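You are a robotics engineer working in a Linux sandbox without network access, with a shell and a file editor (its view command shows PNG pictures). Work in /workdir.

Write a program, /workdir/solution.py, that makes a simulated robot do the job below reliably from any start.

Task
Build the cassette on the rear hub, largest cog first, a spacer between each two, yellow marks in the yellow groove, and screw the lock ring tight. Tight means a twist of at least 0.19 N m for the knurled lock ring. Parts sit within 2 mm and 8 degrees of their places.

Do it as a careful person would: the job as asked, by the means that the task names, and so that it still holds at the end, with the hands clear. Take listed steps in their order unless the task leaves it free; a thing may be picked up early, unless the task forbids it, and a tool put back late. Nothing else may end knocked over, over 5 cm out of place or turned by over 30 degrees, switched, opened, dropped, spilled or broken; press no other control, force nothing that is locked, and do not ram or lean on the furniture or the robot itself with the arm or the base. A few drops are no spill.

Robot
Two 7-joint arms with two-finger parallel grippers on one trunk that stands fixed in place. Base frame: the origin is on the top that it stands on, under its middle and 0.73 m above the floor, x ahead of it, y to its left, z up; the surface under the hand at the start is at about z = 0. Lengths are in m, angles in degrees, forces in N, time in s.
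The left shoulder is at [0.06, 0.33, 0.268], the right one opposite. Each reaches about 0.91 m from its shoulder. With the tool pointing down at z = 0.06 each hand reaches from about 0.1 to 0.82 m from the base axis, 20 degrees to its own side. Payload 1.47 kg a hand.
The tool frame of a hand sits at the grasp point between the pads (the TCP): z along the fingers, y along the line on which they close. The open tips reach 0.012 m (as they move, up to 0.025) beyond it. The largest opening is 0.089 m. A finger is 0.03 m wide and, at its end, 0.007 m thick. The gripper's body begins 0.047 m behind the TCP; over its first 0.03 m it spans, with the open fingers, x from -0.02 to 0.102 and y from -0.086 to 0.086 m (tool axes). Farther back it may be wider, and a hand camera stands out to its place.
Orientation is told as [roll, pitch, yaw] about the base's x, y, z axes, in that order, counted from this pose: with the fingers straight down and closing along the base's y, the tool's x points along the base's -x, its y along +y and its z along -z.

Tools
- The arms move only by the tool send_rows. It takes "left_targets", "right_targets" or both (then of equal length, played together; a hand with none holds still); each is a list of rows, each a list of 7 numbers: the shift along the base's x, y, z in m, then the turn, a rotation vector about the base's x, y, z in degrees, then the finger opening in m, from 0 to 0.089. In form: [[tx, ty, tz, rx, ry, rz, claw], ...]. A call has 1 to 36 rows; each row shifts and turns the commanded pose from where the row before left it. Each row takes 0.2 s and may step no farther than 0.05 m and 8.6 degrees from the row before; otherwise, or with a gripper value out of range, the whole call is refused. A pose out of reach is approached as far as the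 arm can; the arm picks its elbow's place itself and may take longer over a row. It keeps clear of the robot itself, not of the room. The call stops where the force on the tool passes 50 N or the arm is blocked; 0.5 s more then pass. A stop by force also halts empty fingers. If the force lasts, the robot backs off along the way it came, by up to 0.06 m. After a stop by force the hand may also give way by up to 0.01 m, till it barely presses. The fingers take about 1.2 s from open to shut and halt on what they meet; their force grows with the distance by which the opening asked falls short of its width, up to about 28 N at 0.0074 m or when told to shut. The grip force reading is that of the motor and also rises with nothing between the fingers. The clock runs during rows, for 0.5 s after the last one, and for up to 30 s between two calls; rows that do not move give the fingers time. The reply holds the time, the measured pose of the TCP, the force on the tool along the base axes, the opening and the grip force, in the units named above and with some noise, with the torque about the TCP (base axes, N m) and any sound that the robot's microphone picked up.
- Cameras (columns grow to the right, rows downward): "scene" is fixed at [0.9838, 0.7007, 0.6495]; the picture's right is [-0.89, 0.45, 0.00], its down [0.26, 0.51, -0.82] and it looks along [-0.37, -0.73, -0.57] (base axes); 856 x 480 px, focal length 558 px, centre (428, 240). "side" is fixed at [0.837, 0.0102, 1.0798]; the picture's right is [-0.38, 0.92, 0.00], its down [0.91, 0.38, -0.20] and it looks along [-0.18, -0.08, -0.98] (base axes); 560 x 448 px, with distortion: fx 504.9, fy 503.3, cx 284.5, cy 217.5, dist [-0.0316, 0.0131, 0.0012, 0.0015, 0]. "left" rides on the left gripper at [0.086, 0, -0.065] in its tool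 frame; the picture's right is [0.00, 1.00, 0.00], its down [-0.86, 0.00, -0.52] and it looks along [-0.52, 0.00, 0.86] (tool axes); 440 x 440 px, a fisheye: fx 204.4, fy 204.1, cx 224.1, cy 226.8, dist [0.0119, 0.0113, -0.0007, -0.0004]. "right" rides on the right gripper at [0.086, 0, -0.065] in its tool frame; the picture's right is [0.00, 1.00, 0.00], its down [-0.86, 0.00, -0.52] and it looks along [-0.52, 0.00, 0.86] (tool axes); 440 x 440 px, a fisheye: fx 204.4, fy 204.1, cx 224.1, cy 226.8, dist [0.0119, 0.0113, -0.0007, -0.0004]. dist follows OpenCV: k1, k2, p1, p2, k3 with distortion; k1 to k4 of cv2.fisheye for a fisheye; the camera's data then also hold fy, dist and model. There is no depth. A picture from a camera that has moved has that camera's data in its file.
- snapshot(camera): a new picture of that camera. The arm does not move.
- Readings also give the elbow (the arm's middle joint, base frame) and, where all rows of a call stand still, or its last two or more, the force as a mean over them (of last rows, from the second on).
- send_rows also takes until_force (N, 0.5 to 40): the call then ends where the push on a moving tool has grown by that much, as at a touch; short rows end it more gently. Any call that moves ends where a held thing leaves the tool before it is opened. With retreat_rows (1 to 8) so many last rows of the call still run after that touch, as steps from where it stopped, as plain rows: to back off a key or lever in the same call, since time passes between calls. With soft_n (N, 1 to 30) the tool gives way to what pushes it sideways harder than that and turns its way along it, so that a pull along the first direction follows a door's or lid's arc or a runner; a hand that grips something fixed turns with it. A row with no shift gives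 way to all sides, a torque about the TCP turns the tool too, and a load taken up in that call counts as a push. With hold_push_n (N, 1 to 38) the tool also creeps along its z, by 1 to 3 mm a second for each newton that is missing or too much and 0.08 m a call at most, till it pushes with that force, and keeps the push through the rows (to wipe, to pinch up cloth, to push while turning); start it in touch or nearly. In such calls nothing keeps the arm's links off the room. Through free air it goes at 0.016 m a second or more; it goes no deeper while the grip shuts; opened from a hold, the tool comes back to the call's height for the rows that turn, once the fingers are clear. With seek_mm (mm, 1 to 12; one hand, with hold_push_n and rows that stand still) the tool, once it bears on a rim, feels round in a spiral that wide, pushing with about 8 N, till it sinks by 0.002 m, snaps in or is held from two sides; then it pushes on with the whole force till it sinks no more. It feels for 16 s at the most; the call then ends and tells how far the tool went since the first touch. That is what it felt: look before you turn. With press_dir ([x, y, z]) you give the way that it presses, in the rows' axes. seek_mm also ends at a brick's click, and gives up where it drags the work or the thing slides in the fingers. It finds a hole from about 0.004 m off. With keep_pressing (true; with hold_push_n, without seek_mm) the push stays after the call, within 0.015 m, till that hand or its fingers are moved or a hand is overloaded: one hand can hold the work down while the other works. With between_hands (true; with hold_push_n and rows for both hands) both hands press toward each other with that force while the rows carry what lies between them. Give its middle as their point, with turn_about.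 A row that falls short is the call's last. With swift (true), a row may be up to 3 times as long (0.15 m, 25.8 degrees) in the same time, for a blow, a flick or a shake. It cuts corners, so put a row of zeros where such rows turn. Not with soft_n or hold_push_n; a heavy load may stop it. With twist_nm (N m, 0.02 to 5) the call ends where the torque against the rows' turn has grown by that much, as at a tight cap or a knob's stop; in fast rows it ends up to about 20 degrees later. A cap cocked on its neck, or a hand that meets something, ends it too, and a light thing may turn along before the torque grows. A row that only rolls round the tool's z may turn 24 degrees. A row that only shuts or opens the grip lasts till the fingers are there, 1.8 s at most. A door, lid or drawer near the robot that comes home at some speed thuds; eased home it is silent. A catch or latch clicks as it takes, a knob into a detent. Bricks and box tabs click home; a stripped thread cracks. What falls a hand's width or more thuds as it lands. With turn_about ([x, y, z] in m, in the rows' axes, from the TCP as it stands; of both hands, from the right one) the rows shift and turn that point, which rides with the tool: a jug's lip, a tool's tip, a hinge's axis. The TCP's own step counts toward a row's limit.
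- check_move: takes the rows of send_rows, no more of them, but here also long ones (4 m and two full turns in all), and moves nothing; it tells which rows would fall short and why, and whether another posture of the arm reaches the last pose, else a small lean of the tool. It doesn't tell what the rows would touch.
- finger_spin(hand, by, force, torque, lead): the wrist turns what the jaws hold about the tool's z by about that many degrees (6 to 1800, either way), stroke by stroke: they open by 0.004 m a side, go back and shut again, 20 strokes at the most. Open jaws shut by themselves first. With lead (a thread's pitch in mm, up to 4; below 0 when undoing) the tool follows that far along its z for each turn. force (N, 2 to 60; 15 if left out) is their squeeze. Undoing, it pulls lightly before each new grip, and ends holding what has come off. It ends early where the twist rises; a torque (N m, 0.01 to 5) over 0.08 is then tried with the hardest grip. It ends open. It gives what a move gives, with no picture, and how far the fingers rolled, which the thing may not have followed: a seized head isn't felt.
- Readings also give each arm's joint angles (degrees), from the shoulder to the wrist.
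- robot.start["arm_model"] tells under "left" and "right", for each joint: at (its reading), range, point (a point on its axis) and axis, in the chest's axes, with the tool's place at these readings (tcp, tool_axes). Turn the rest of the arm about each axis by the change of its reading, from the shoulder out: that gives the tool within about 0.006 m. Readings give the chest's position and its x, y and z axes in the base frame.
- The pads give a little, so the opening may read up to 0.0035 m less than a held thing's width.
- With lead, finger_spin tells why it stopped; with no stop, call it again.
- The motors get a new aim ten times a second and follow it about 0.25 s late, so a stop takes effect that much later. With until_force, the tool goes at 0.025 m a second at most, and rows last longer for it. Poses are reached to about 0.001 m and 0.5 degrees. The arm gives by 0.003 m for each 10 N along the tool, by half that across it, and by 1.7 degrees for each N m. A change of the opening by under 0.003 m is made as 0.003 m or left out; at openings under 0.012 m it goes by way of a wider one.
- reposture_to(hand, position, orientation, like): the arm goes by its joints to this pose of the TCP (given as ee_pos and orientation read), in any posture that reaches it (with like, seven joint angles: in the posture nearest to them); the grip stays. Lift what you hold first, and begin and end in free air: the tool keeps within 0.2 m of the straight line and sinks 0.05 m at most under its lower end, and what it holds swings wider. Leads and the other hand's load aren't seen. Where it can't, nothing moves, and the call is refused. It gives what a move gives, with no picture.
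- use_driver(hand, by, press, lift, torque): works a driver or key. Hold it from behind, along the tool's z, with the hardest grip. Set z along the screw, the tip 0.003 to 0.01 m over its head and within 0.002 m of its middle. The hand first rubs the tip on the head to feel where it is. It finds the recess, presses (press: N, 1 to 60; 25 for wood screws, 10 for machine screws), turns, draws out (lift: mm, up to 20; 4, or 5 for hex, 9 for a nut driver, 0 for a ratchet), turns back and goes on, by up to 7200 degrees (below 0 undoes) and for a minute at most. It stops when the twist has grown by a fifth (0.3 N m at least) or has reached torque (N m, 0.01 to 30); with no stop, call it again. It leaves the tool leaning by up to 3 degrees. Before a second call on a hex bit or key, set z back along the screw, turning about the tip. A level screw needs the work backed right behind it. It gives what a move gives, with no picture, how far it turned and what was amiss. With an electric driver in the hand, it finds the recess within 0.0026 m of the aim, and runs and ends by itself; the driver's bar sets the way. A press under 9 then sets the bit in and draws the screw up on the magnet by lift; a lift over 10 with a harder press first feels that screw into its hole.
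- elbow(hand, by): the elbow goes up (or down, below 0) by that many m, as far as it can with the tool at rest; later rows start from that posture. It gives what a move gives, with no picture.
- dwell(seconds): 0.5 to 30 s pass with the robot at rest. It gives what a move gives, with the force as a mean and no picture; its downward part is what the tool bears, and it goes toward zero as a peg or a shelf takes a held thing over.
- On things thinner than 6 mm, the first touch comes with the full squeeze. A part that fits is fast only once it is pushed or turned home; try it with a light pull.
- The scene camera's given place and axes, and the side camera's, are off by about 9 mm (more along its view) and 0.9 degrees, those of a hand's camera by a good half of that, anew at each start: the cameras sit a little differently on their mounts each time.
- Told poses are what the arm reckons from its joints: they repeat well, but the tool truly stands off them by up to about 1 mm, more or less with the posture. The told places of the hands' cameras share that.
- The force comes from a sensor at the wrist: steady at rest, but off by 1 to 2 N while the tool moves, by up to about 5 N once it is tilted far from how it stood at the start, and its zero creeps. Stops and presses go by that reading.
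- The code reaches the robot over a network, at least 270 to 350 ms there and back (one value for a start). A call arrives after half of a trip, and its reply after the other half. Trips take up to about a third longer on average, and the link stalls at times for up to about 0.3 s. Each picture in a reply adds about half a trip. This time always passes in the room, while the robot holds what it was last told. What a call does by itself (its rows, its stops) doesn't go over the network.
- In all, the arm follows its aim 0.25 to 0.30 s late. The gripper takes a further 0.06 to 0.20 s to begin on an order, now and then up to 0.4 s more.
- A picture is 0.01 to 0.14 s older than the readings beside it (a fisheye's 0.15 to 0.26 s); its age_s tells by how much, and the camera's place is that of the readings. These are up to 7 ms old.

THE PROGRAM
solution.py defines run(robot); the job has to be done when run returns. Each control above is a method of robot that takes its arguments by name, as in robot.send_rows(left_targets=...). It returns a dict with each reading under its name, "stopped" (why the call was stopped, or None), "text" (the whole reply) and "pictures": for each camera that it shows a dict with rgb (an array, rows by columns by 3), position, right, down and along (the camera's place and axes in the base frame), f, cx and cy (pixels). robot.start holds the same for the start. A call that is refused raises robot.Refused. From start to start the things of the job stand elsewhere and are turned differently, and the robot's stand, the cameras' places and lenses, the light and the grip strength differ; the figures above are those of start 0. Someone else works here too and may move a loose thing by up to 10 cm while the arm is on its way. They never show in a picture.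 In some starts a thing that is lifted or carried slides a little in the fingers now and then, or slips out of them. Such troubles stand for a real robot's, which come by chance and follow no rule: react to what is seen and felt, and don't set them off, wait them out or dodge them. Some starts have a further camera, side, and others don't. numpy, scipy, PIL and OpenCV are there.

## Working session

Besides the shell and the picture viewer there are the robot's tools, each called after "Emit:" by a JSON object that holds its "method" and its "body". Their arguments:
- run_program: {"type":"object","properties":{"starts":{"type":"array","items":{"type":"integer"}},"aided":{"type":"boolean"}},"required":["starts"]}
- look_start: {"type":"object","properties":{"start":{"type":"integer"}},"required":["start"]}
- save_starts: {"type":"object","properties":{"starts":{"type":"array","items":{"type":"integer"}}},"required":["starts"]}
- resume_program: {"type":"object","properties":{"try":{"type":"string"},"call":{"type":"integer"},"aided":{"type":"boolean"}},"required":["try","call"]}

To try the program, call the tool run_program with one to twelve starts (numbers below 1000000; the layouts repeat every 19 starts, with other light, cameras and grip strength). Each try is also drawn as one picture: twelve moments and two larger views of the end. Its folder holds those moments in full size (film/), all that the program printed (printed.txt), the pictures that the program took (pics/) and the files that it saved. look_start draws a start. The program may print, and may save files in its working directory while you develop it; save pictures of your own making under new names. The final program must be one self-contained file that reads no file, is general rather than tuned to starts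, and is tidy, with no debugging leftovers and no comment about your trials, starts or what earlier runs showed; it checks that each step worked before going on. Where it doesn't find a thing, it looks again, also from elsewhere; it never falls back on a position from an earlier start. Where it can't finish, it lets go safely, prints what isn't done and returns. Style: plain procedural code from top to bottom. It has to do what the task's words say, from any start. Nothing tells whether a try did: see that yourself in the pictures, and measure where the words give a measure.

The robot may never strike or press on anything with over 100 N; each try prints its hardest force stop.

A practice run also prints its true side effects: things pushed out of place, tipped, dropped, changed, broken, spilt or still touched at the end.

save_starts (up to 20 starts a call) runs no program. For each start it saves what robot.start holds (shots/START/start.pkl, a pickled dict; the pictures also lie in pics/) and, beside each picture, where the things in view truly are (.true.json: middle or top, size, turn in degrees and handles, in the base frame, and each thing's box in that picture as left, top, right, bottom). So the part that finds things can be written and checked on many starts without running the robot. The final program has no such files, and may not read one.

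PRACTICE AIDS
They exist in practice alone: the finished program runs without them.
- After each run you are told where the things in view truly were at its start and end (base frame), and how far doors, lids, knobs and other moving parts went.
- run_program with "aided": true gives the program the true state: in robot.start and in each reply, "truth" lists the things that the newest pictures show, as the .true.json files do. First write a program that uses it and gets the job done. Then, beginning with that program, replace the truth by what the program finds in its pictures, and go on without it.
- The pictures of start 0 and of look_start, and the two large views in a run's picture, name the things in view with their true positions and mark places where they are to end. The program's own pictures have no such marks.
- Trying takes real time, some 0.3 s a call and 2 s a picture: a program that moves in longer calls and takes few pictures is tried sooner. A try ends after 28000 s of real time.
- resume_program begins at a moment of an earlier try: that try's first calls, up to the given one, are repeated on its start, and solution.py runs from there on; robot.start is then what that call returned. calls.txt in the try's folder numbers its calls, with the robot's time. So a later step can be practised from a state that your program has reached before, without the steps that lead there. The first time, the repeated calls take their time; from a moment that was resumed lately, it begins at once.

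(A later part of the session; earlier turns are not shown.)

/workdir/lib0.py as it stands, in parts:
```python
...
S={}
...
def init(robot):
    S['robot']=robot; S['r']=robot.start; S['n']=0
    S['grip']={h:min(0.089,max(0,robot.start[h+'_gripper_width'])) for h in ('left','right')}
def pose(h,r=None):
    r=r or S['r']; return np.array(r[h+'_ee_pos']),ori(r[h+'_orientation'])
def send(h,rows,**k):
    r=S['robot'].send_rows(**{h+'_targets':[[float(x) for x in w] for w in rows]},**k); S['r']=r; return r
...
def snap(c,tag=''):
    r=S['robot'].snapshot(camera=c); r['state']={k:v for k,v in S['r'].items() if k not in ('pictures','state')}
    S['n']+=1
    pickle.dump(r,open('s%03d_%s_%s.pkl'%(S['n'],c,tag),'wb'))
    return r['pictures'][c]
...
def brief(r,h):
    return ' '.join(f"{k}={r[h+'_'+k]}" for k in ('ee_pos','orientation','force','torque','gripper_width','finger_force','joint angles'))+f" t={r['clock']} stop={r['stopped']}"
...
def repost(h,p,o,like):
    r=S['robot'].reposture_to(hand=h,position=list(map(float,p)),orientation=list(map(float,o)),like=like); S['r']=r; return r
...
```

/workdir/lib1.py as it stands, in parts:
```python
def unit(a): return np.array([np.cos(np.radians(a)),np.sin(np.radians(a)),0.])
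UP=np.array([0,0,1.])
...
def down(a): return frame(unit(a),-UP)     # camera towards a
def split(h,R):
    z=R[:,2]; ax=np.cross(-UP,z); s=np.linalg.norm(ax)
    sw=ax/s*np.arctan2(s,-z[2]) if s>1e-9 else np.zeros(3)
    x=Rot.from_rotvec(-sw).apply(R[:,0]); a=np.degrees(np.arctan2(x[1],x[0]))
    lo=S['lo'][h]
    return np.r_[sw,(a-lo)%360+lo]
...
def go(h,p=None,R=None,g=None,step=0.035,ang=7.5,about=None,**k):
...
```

View /workdir/v/a.png

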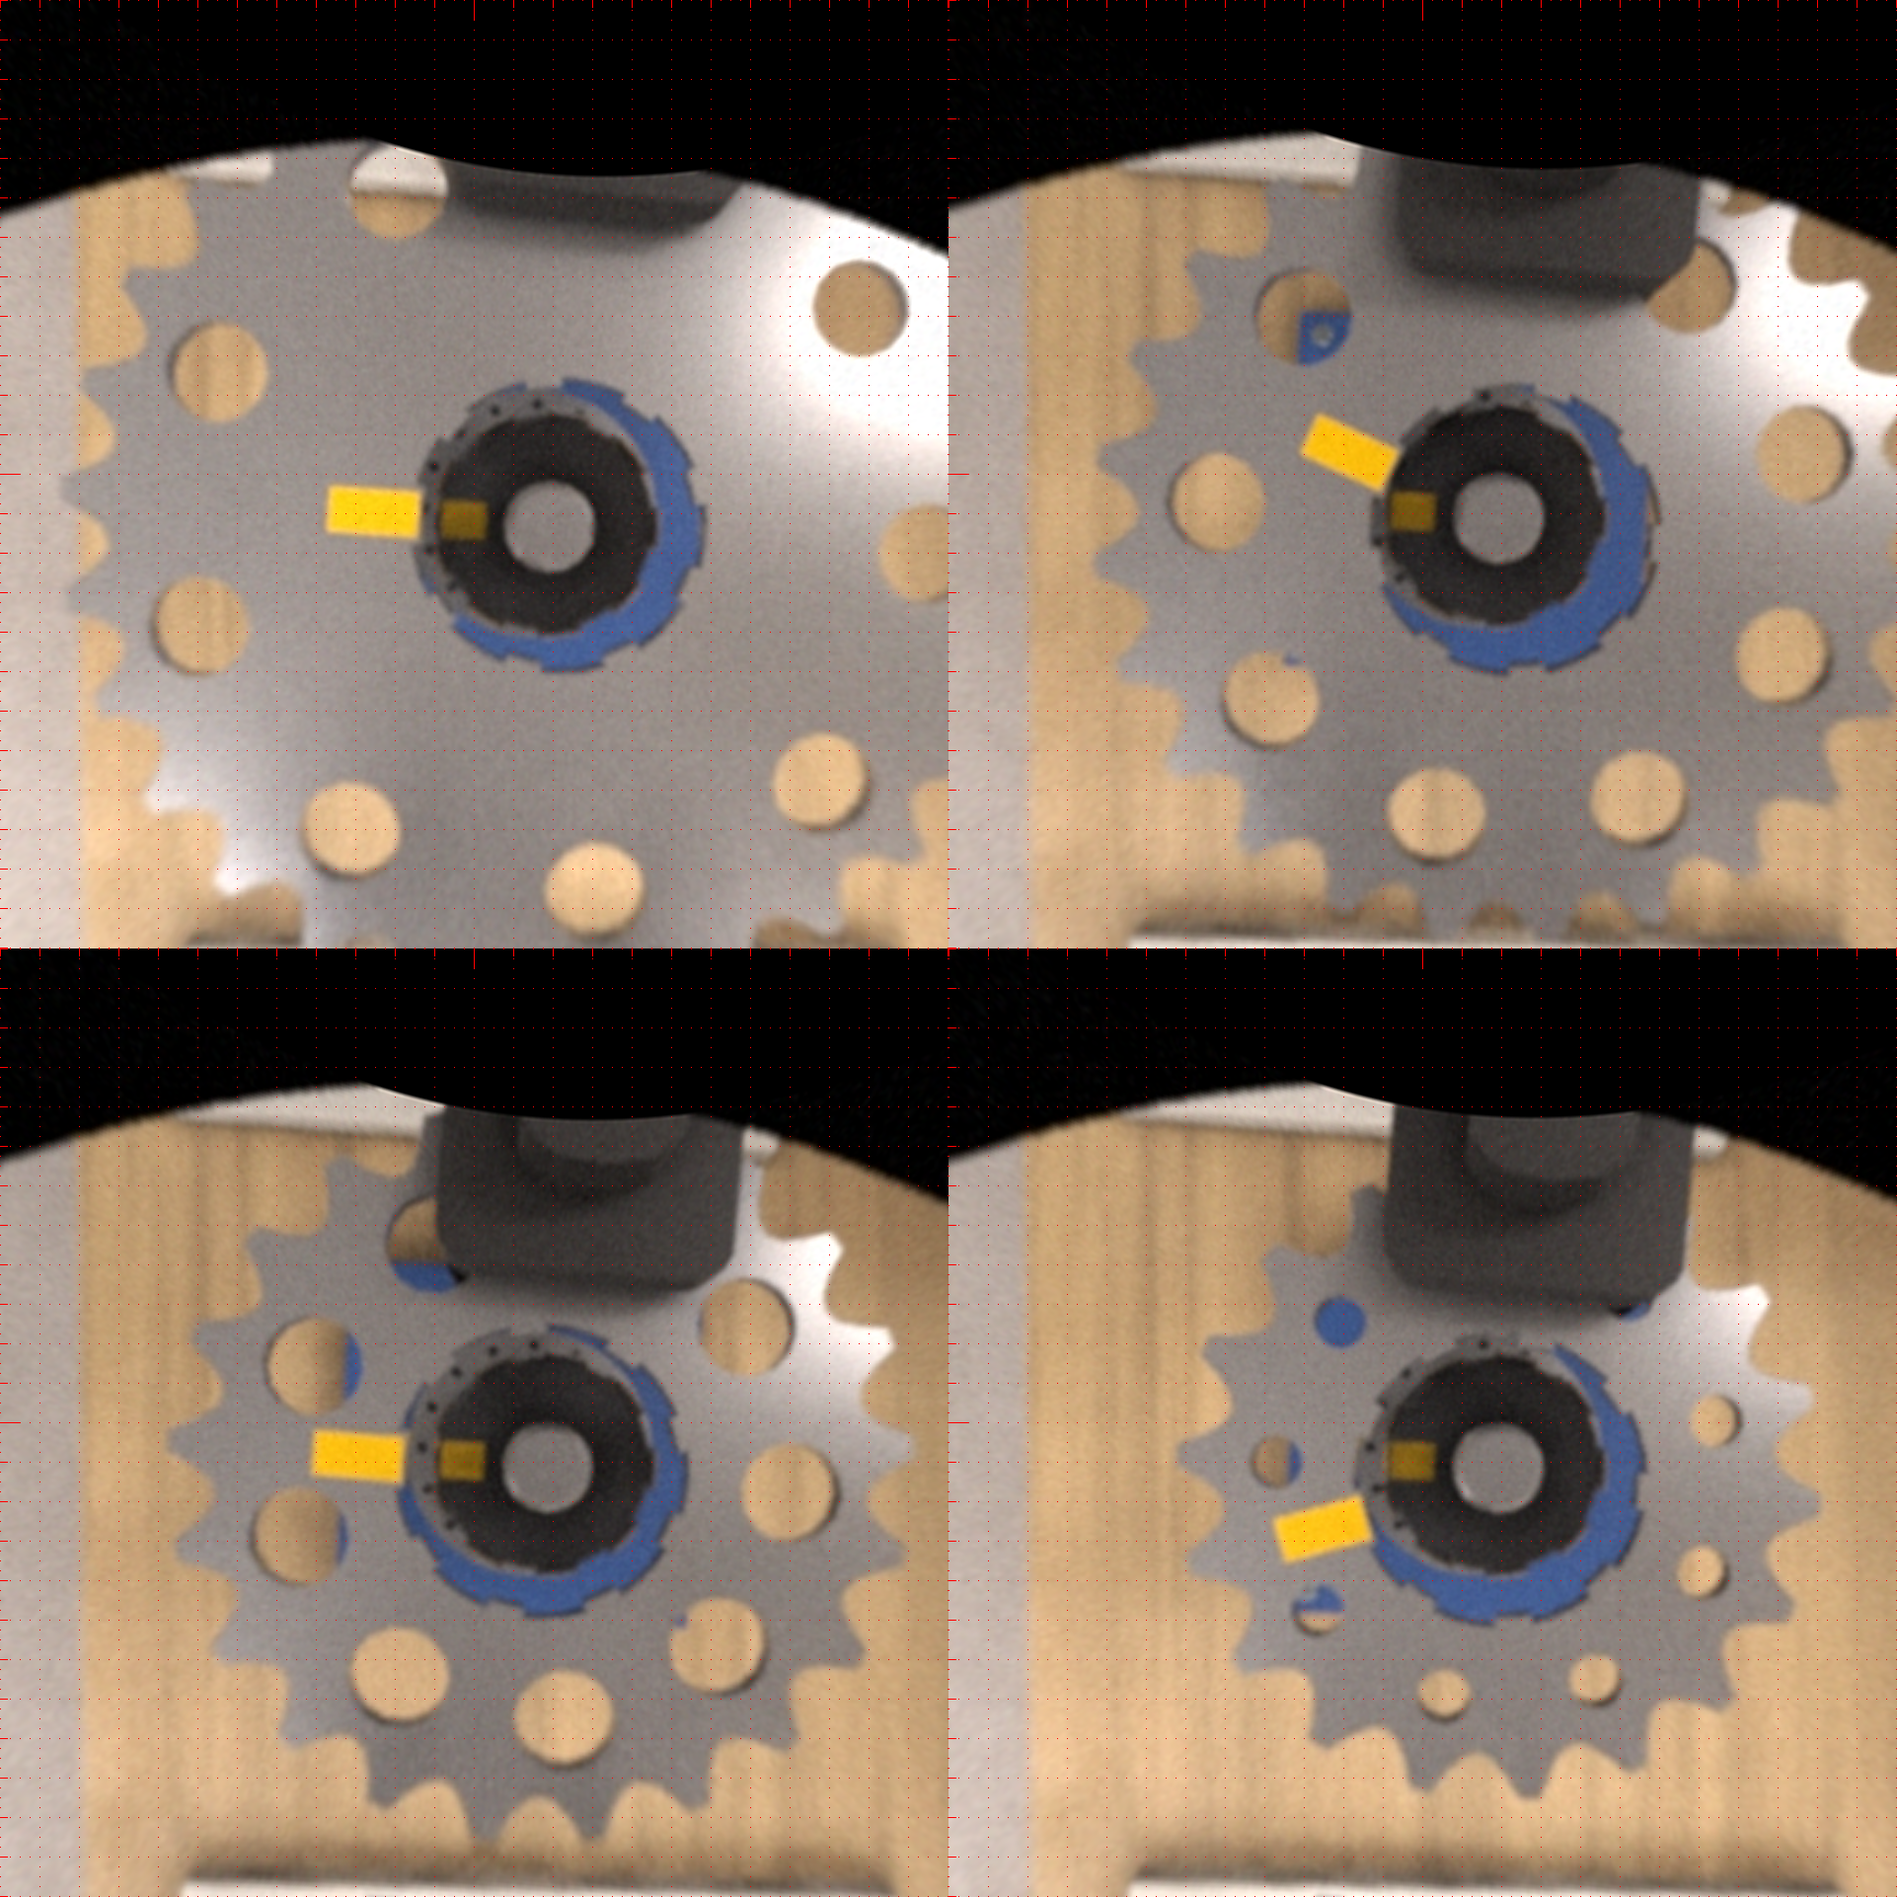

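View /workdir/v/b.png

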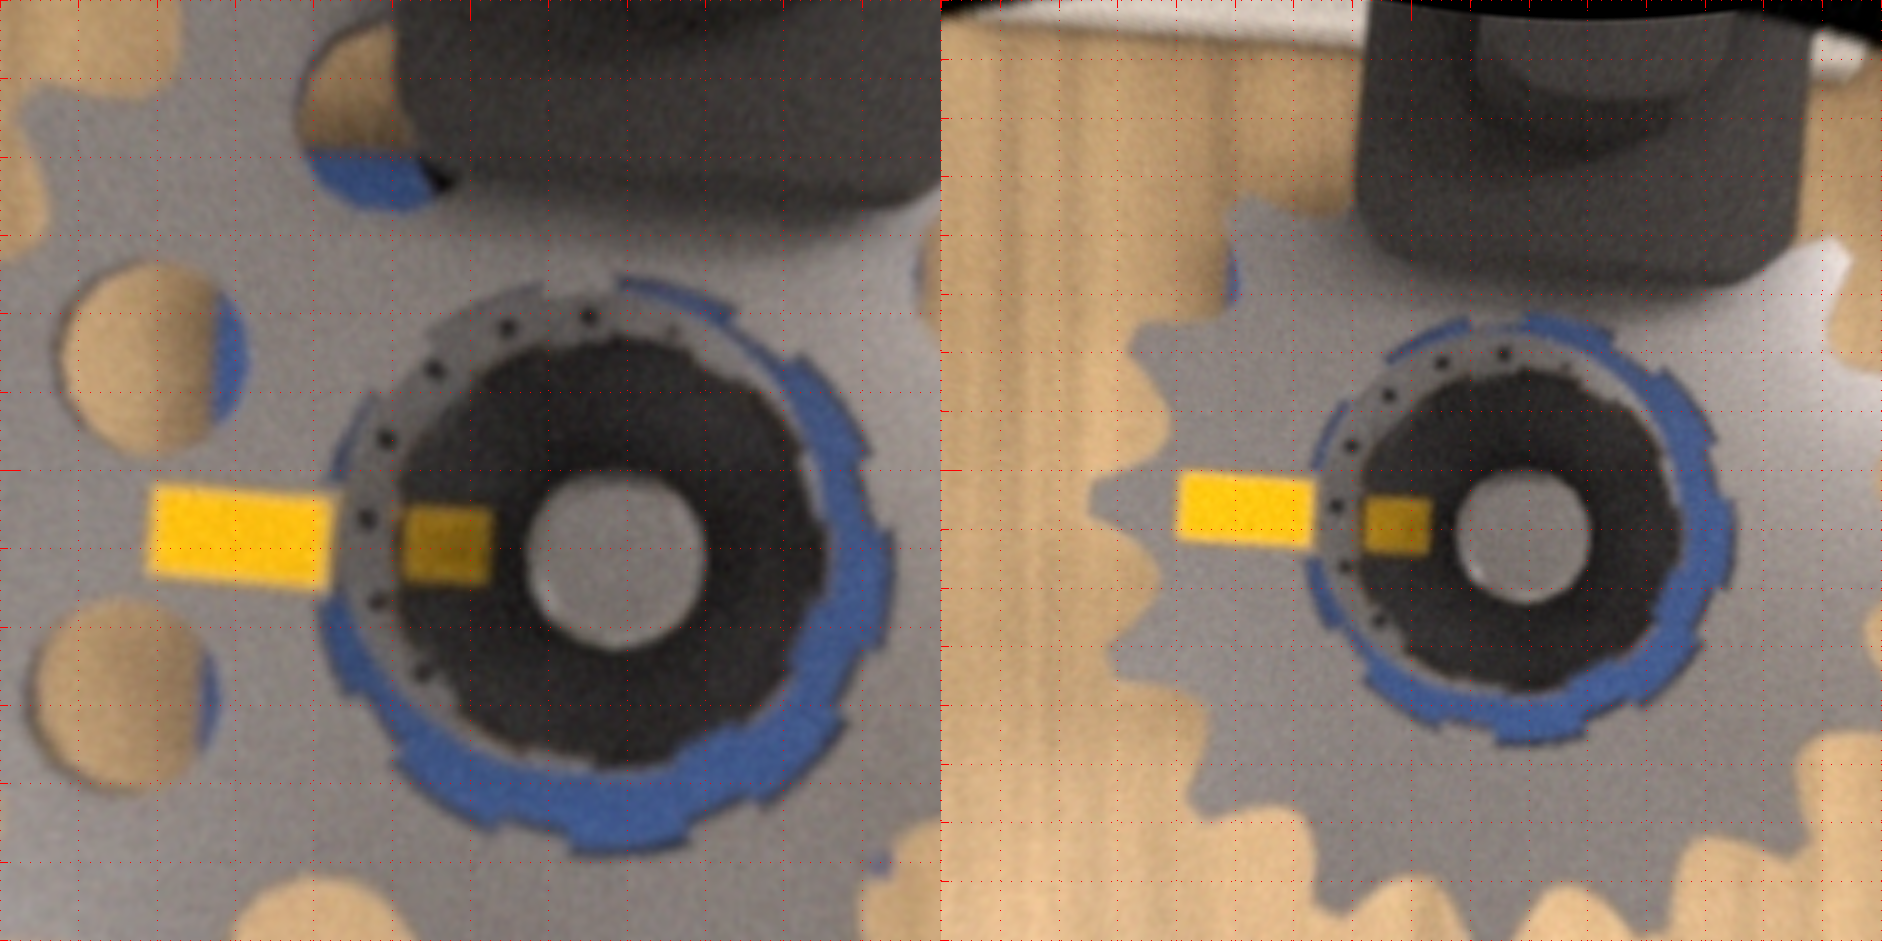

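```bash
cd /workdir; cat >> lib1.py <<'E'
def spin(h,a):
    v=split(h,pose(h)[1]); d=a-v[3]; n=int(np.ceil(abs(d)/23)); z=pose(h)[1][:,2]
    return send(h,[[0,0,0]+list(-z*d/n)+[S['grip'][h]]]*n)
E
cat > t.py <<'E'
def run(robot):
    init(robot); t0=time.time()
    T={t['name']:t for t in robot.start['truth']}
    pickle.dump({k:v for k,v in robot.start.items()},open('start.pkl','wb'))
    hub=np.array(T['rear hub']['centre']); hub[2]=0
    for h,s in (('left',1),('right',-1)):
        go(h,pose(h)[0]*[1,1,0]+[0.03,0,0.37],step=0.048)
        r=repost(h,[0.58,0.25*s,0.28],[0,0,180*s],[-25,25,40,90,0,60,10]); print(time.time()-t0,brief(r,h)); snap(h,'survey')
    for h,s in (('left',1),('right',-1)):
        r=go(h,hub+[-0.07,0,0.24],down(0),step=0.048); snap(h,'cal'); print(time.time()-t0,brief(r,h))
        r=go(h,hub+[0,0,0.17],down(0),step=0.048); snap(h,'cal')
        spin(h,90); snap(h,'cal')
        spin(h,-90); snap(h,'cal')
        spin(h,0); r=go(h,[0.58,0.25*s,0.2],step=0.048); snap(h,'tray'); print(time.time()-t0,brief(r,h))
    c=np.array(T['eighteen tooth cog']['centre']); a=T['eighteen tooth cog']['yaw']+90
    spin('right',a+90)
    for k in (-0.12,0.0,0.12,0.2):
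        r=go('right',c*[1,1,0]+unit(a)*k-unit(a+90)*0.04+UP*0.17,step=0.048); snap('right','rack');  print(time.time()-t0,brief(r,'right'))
    sp=np.array([t['centre'] for t in robot.start['truth'] if 'spacer' in t['name']])
    m=sp.mean(0)
    go('left',m+[-0.06,0,0.10],step=0.048); snap('left','sp')
    go('left',sp[0]+[0,0,0.05],step=0.048,g=0.056); snap('left','sp')
    print(time.time()-t0,S['r']['clock'])
E
cat lib0.py lib1.py t.py > solution.py
```

```text
(no output)
```

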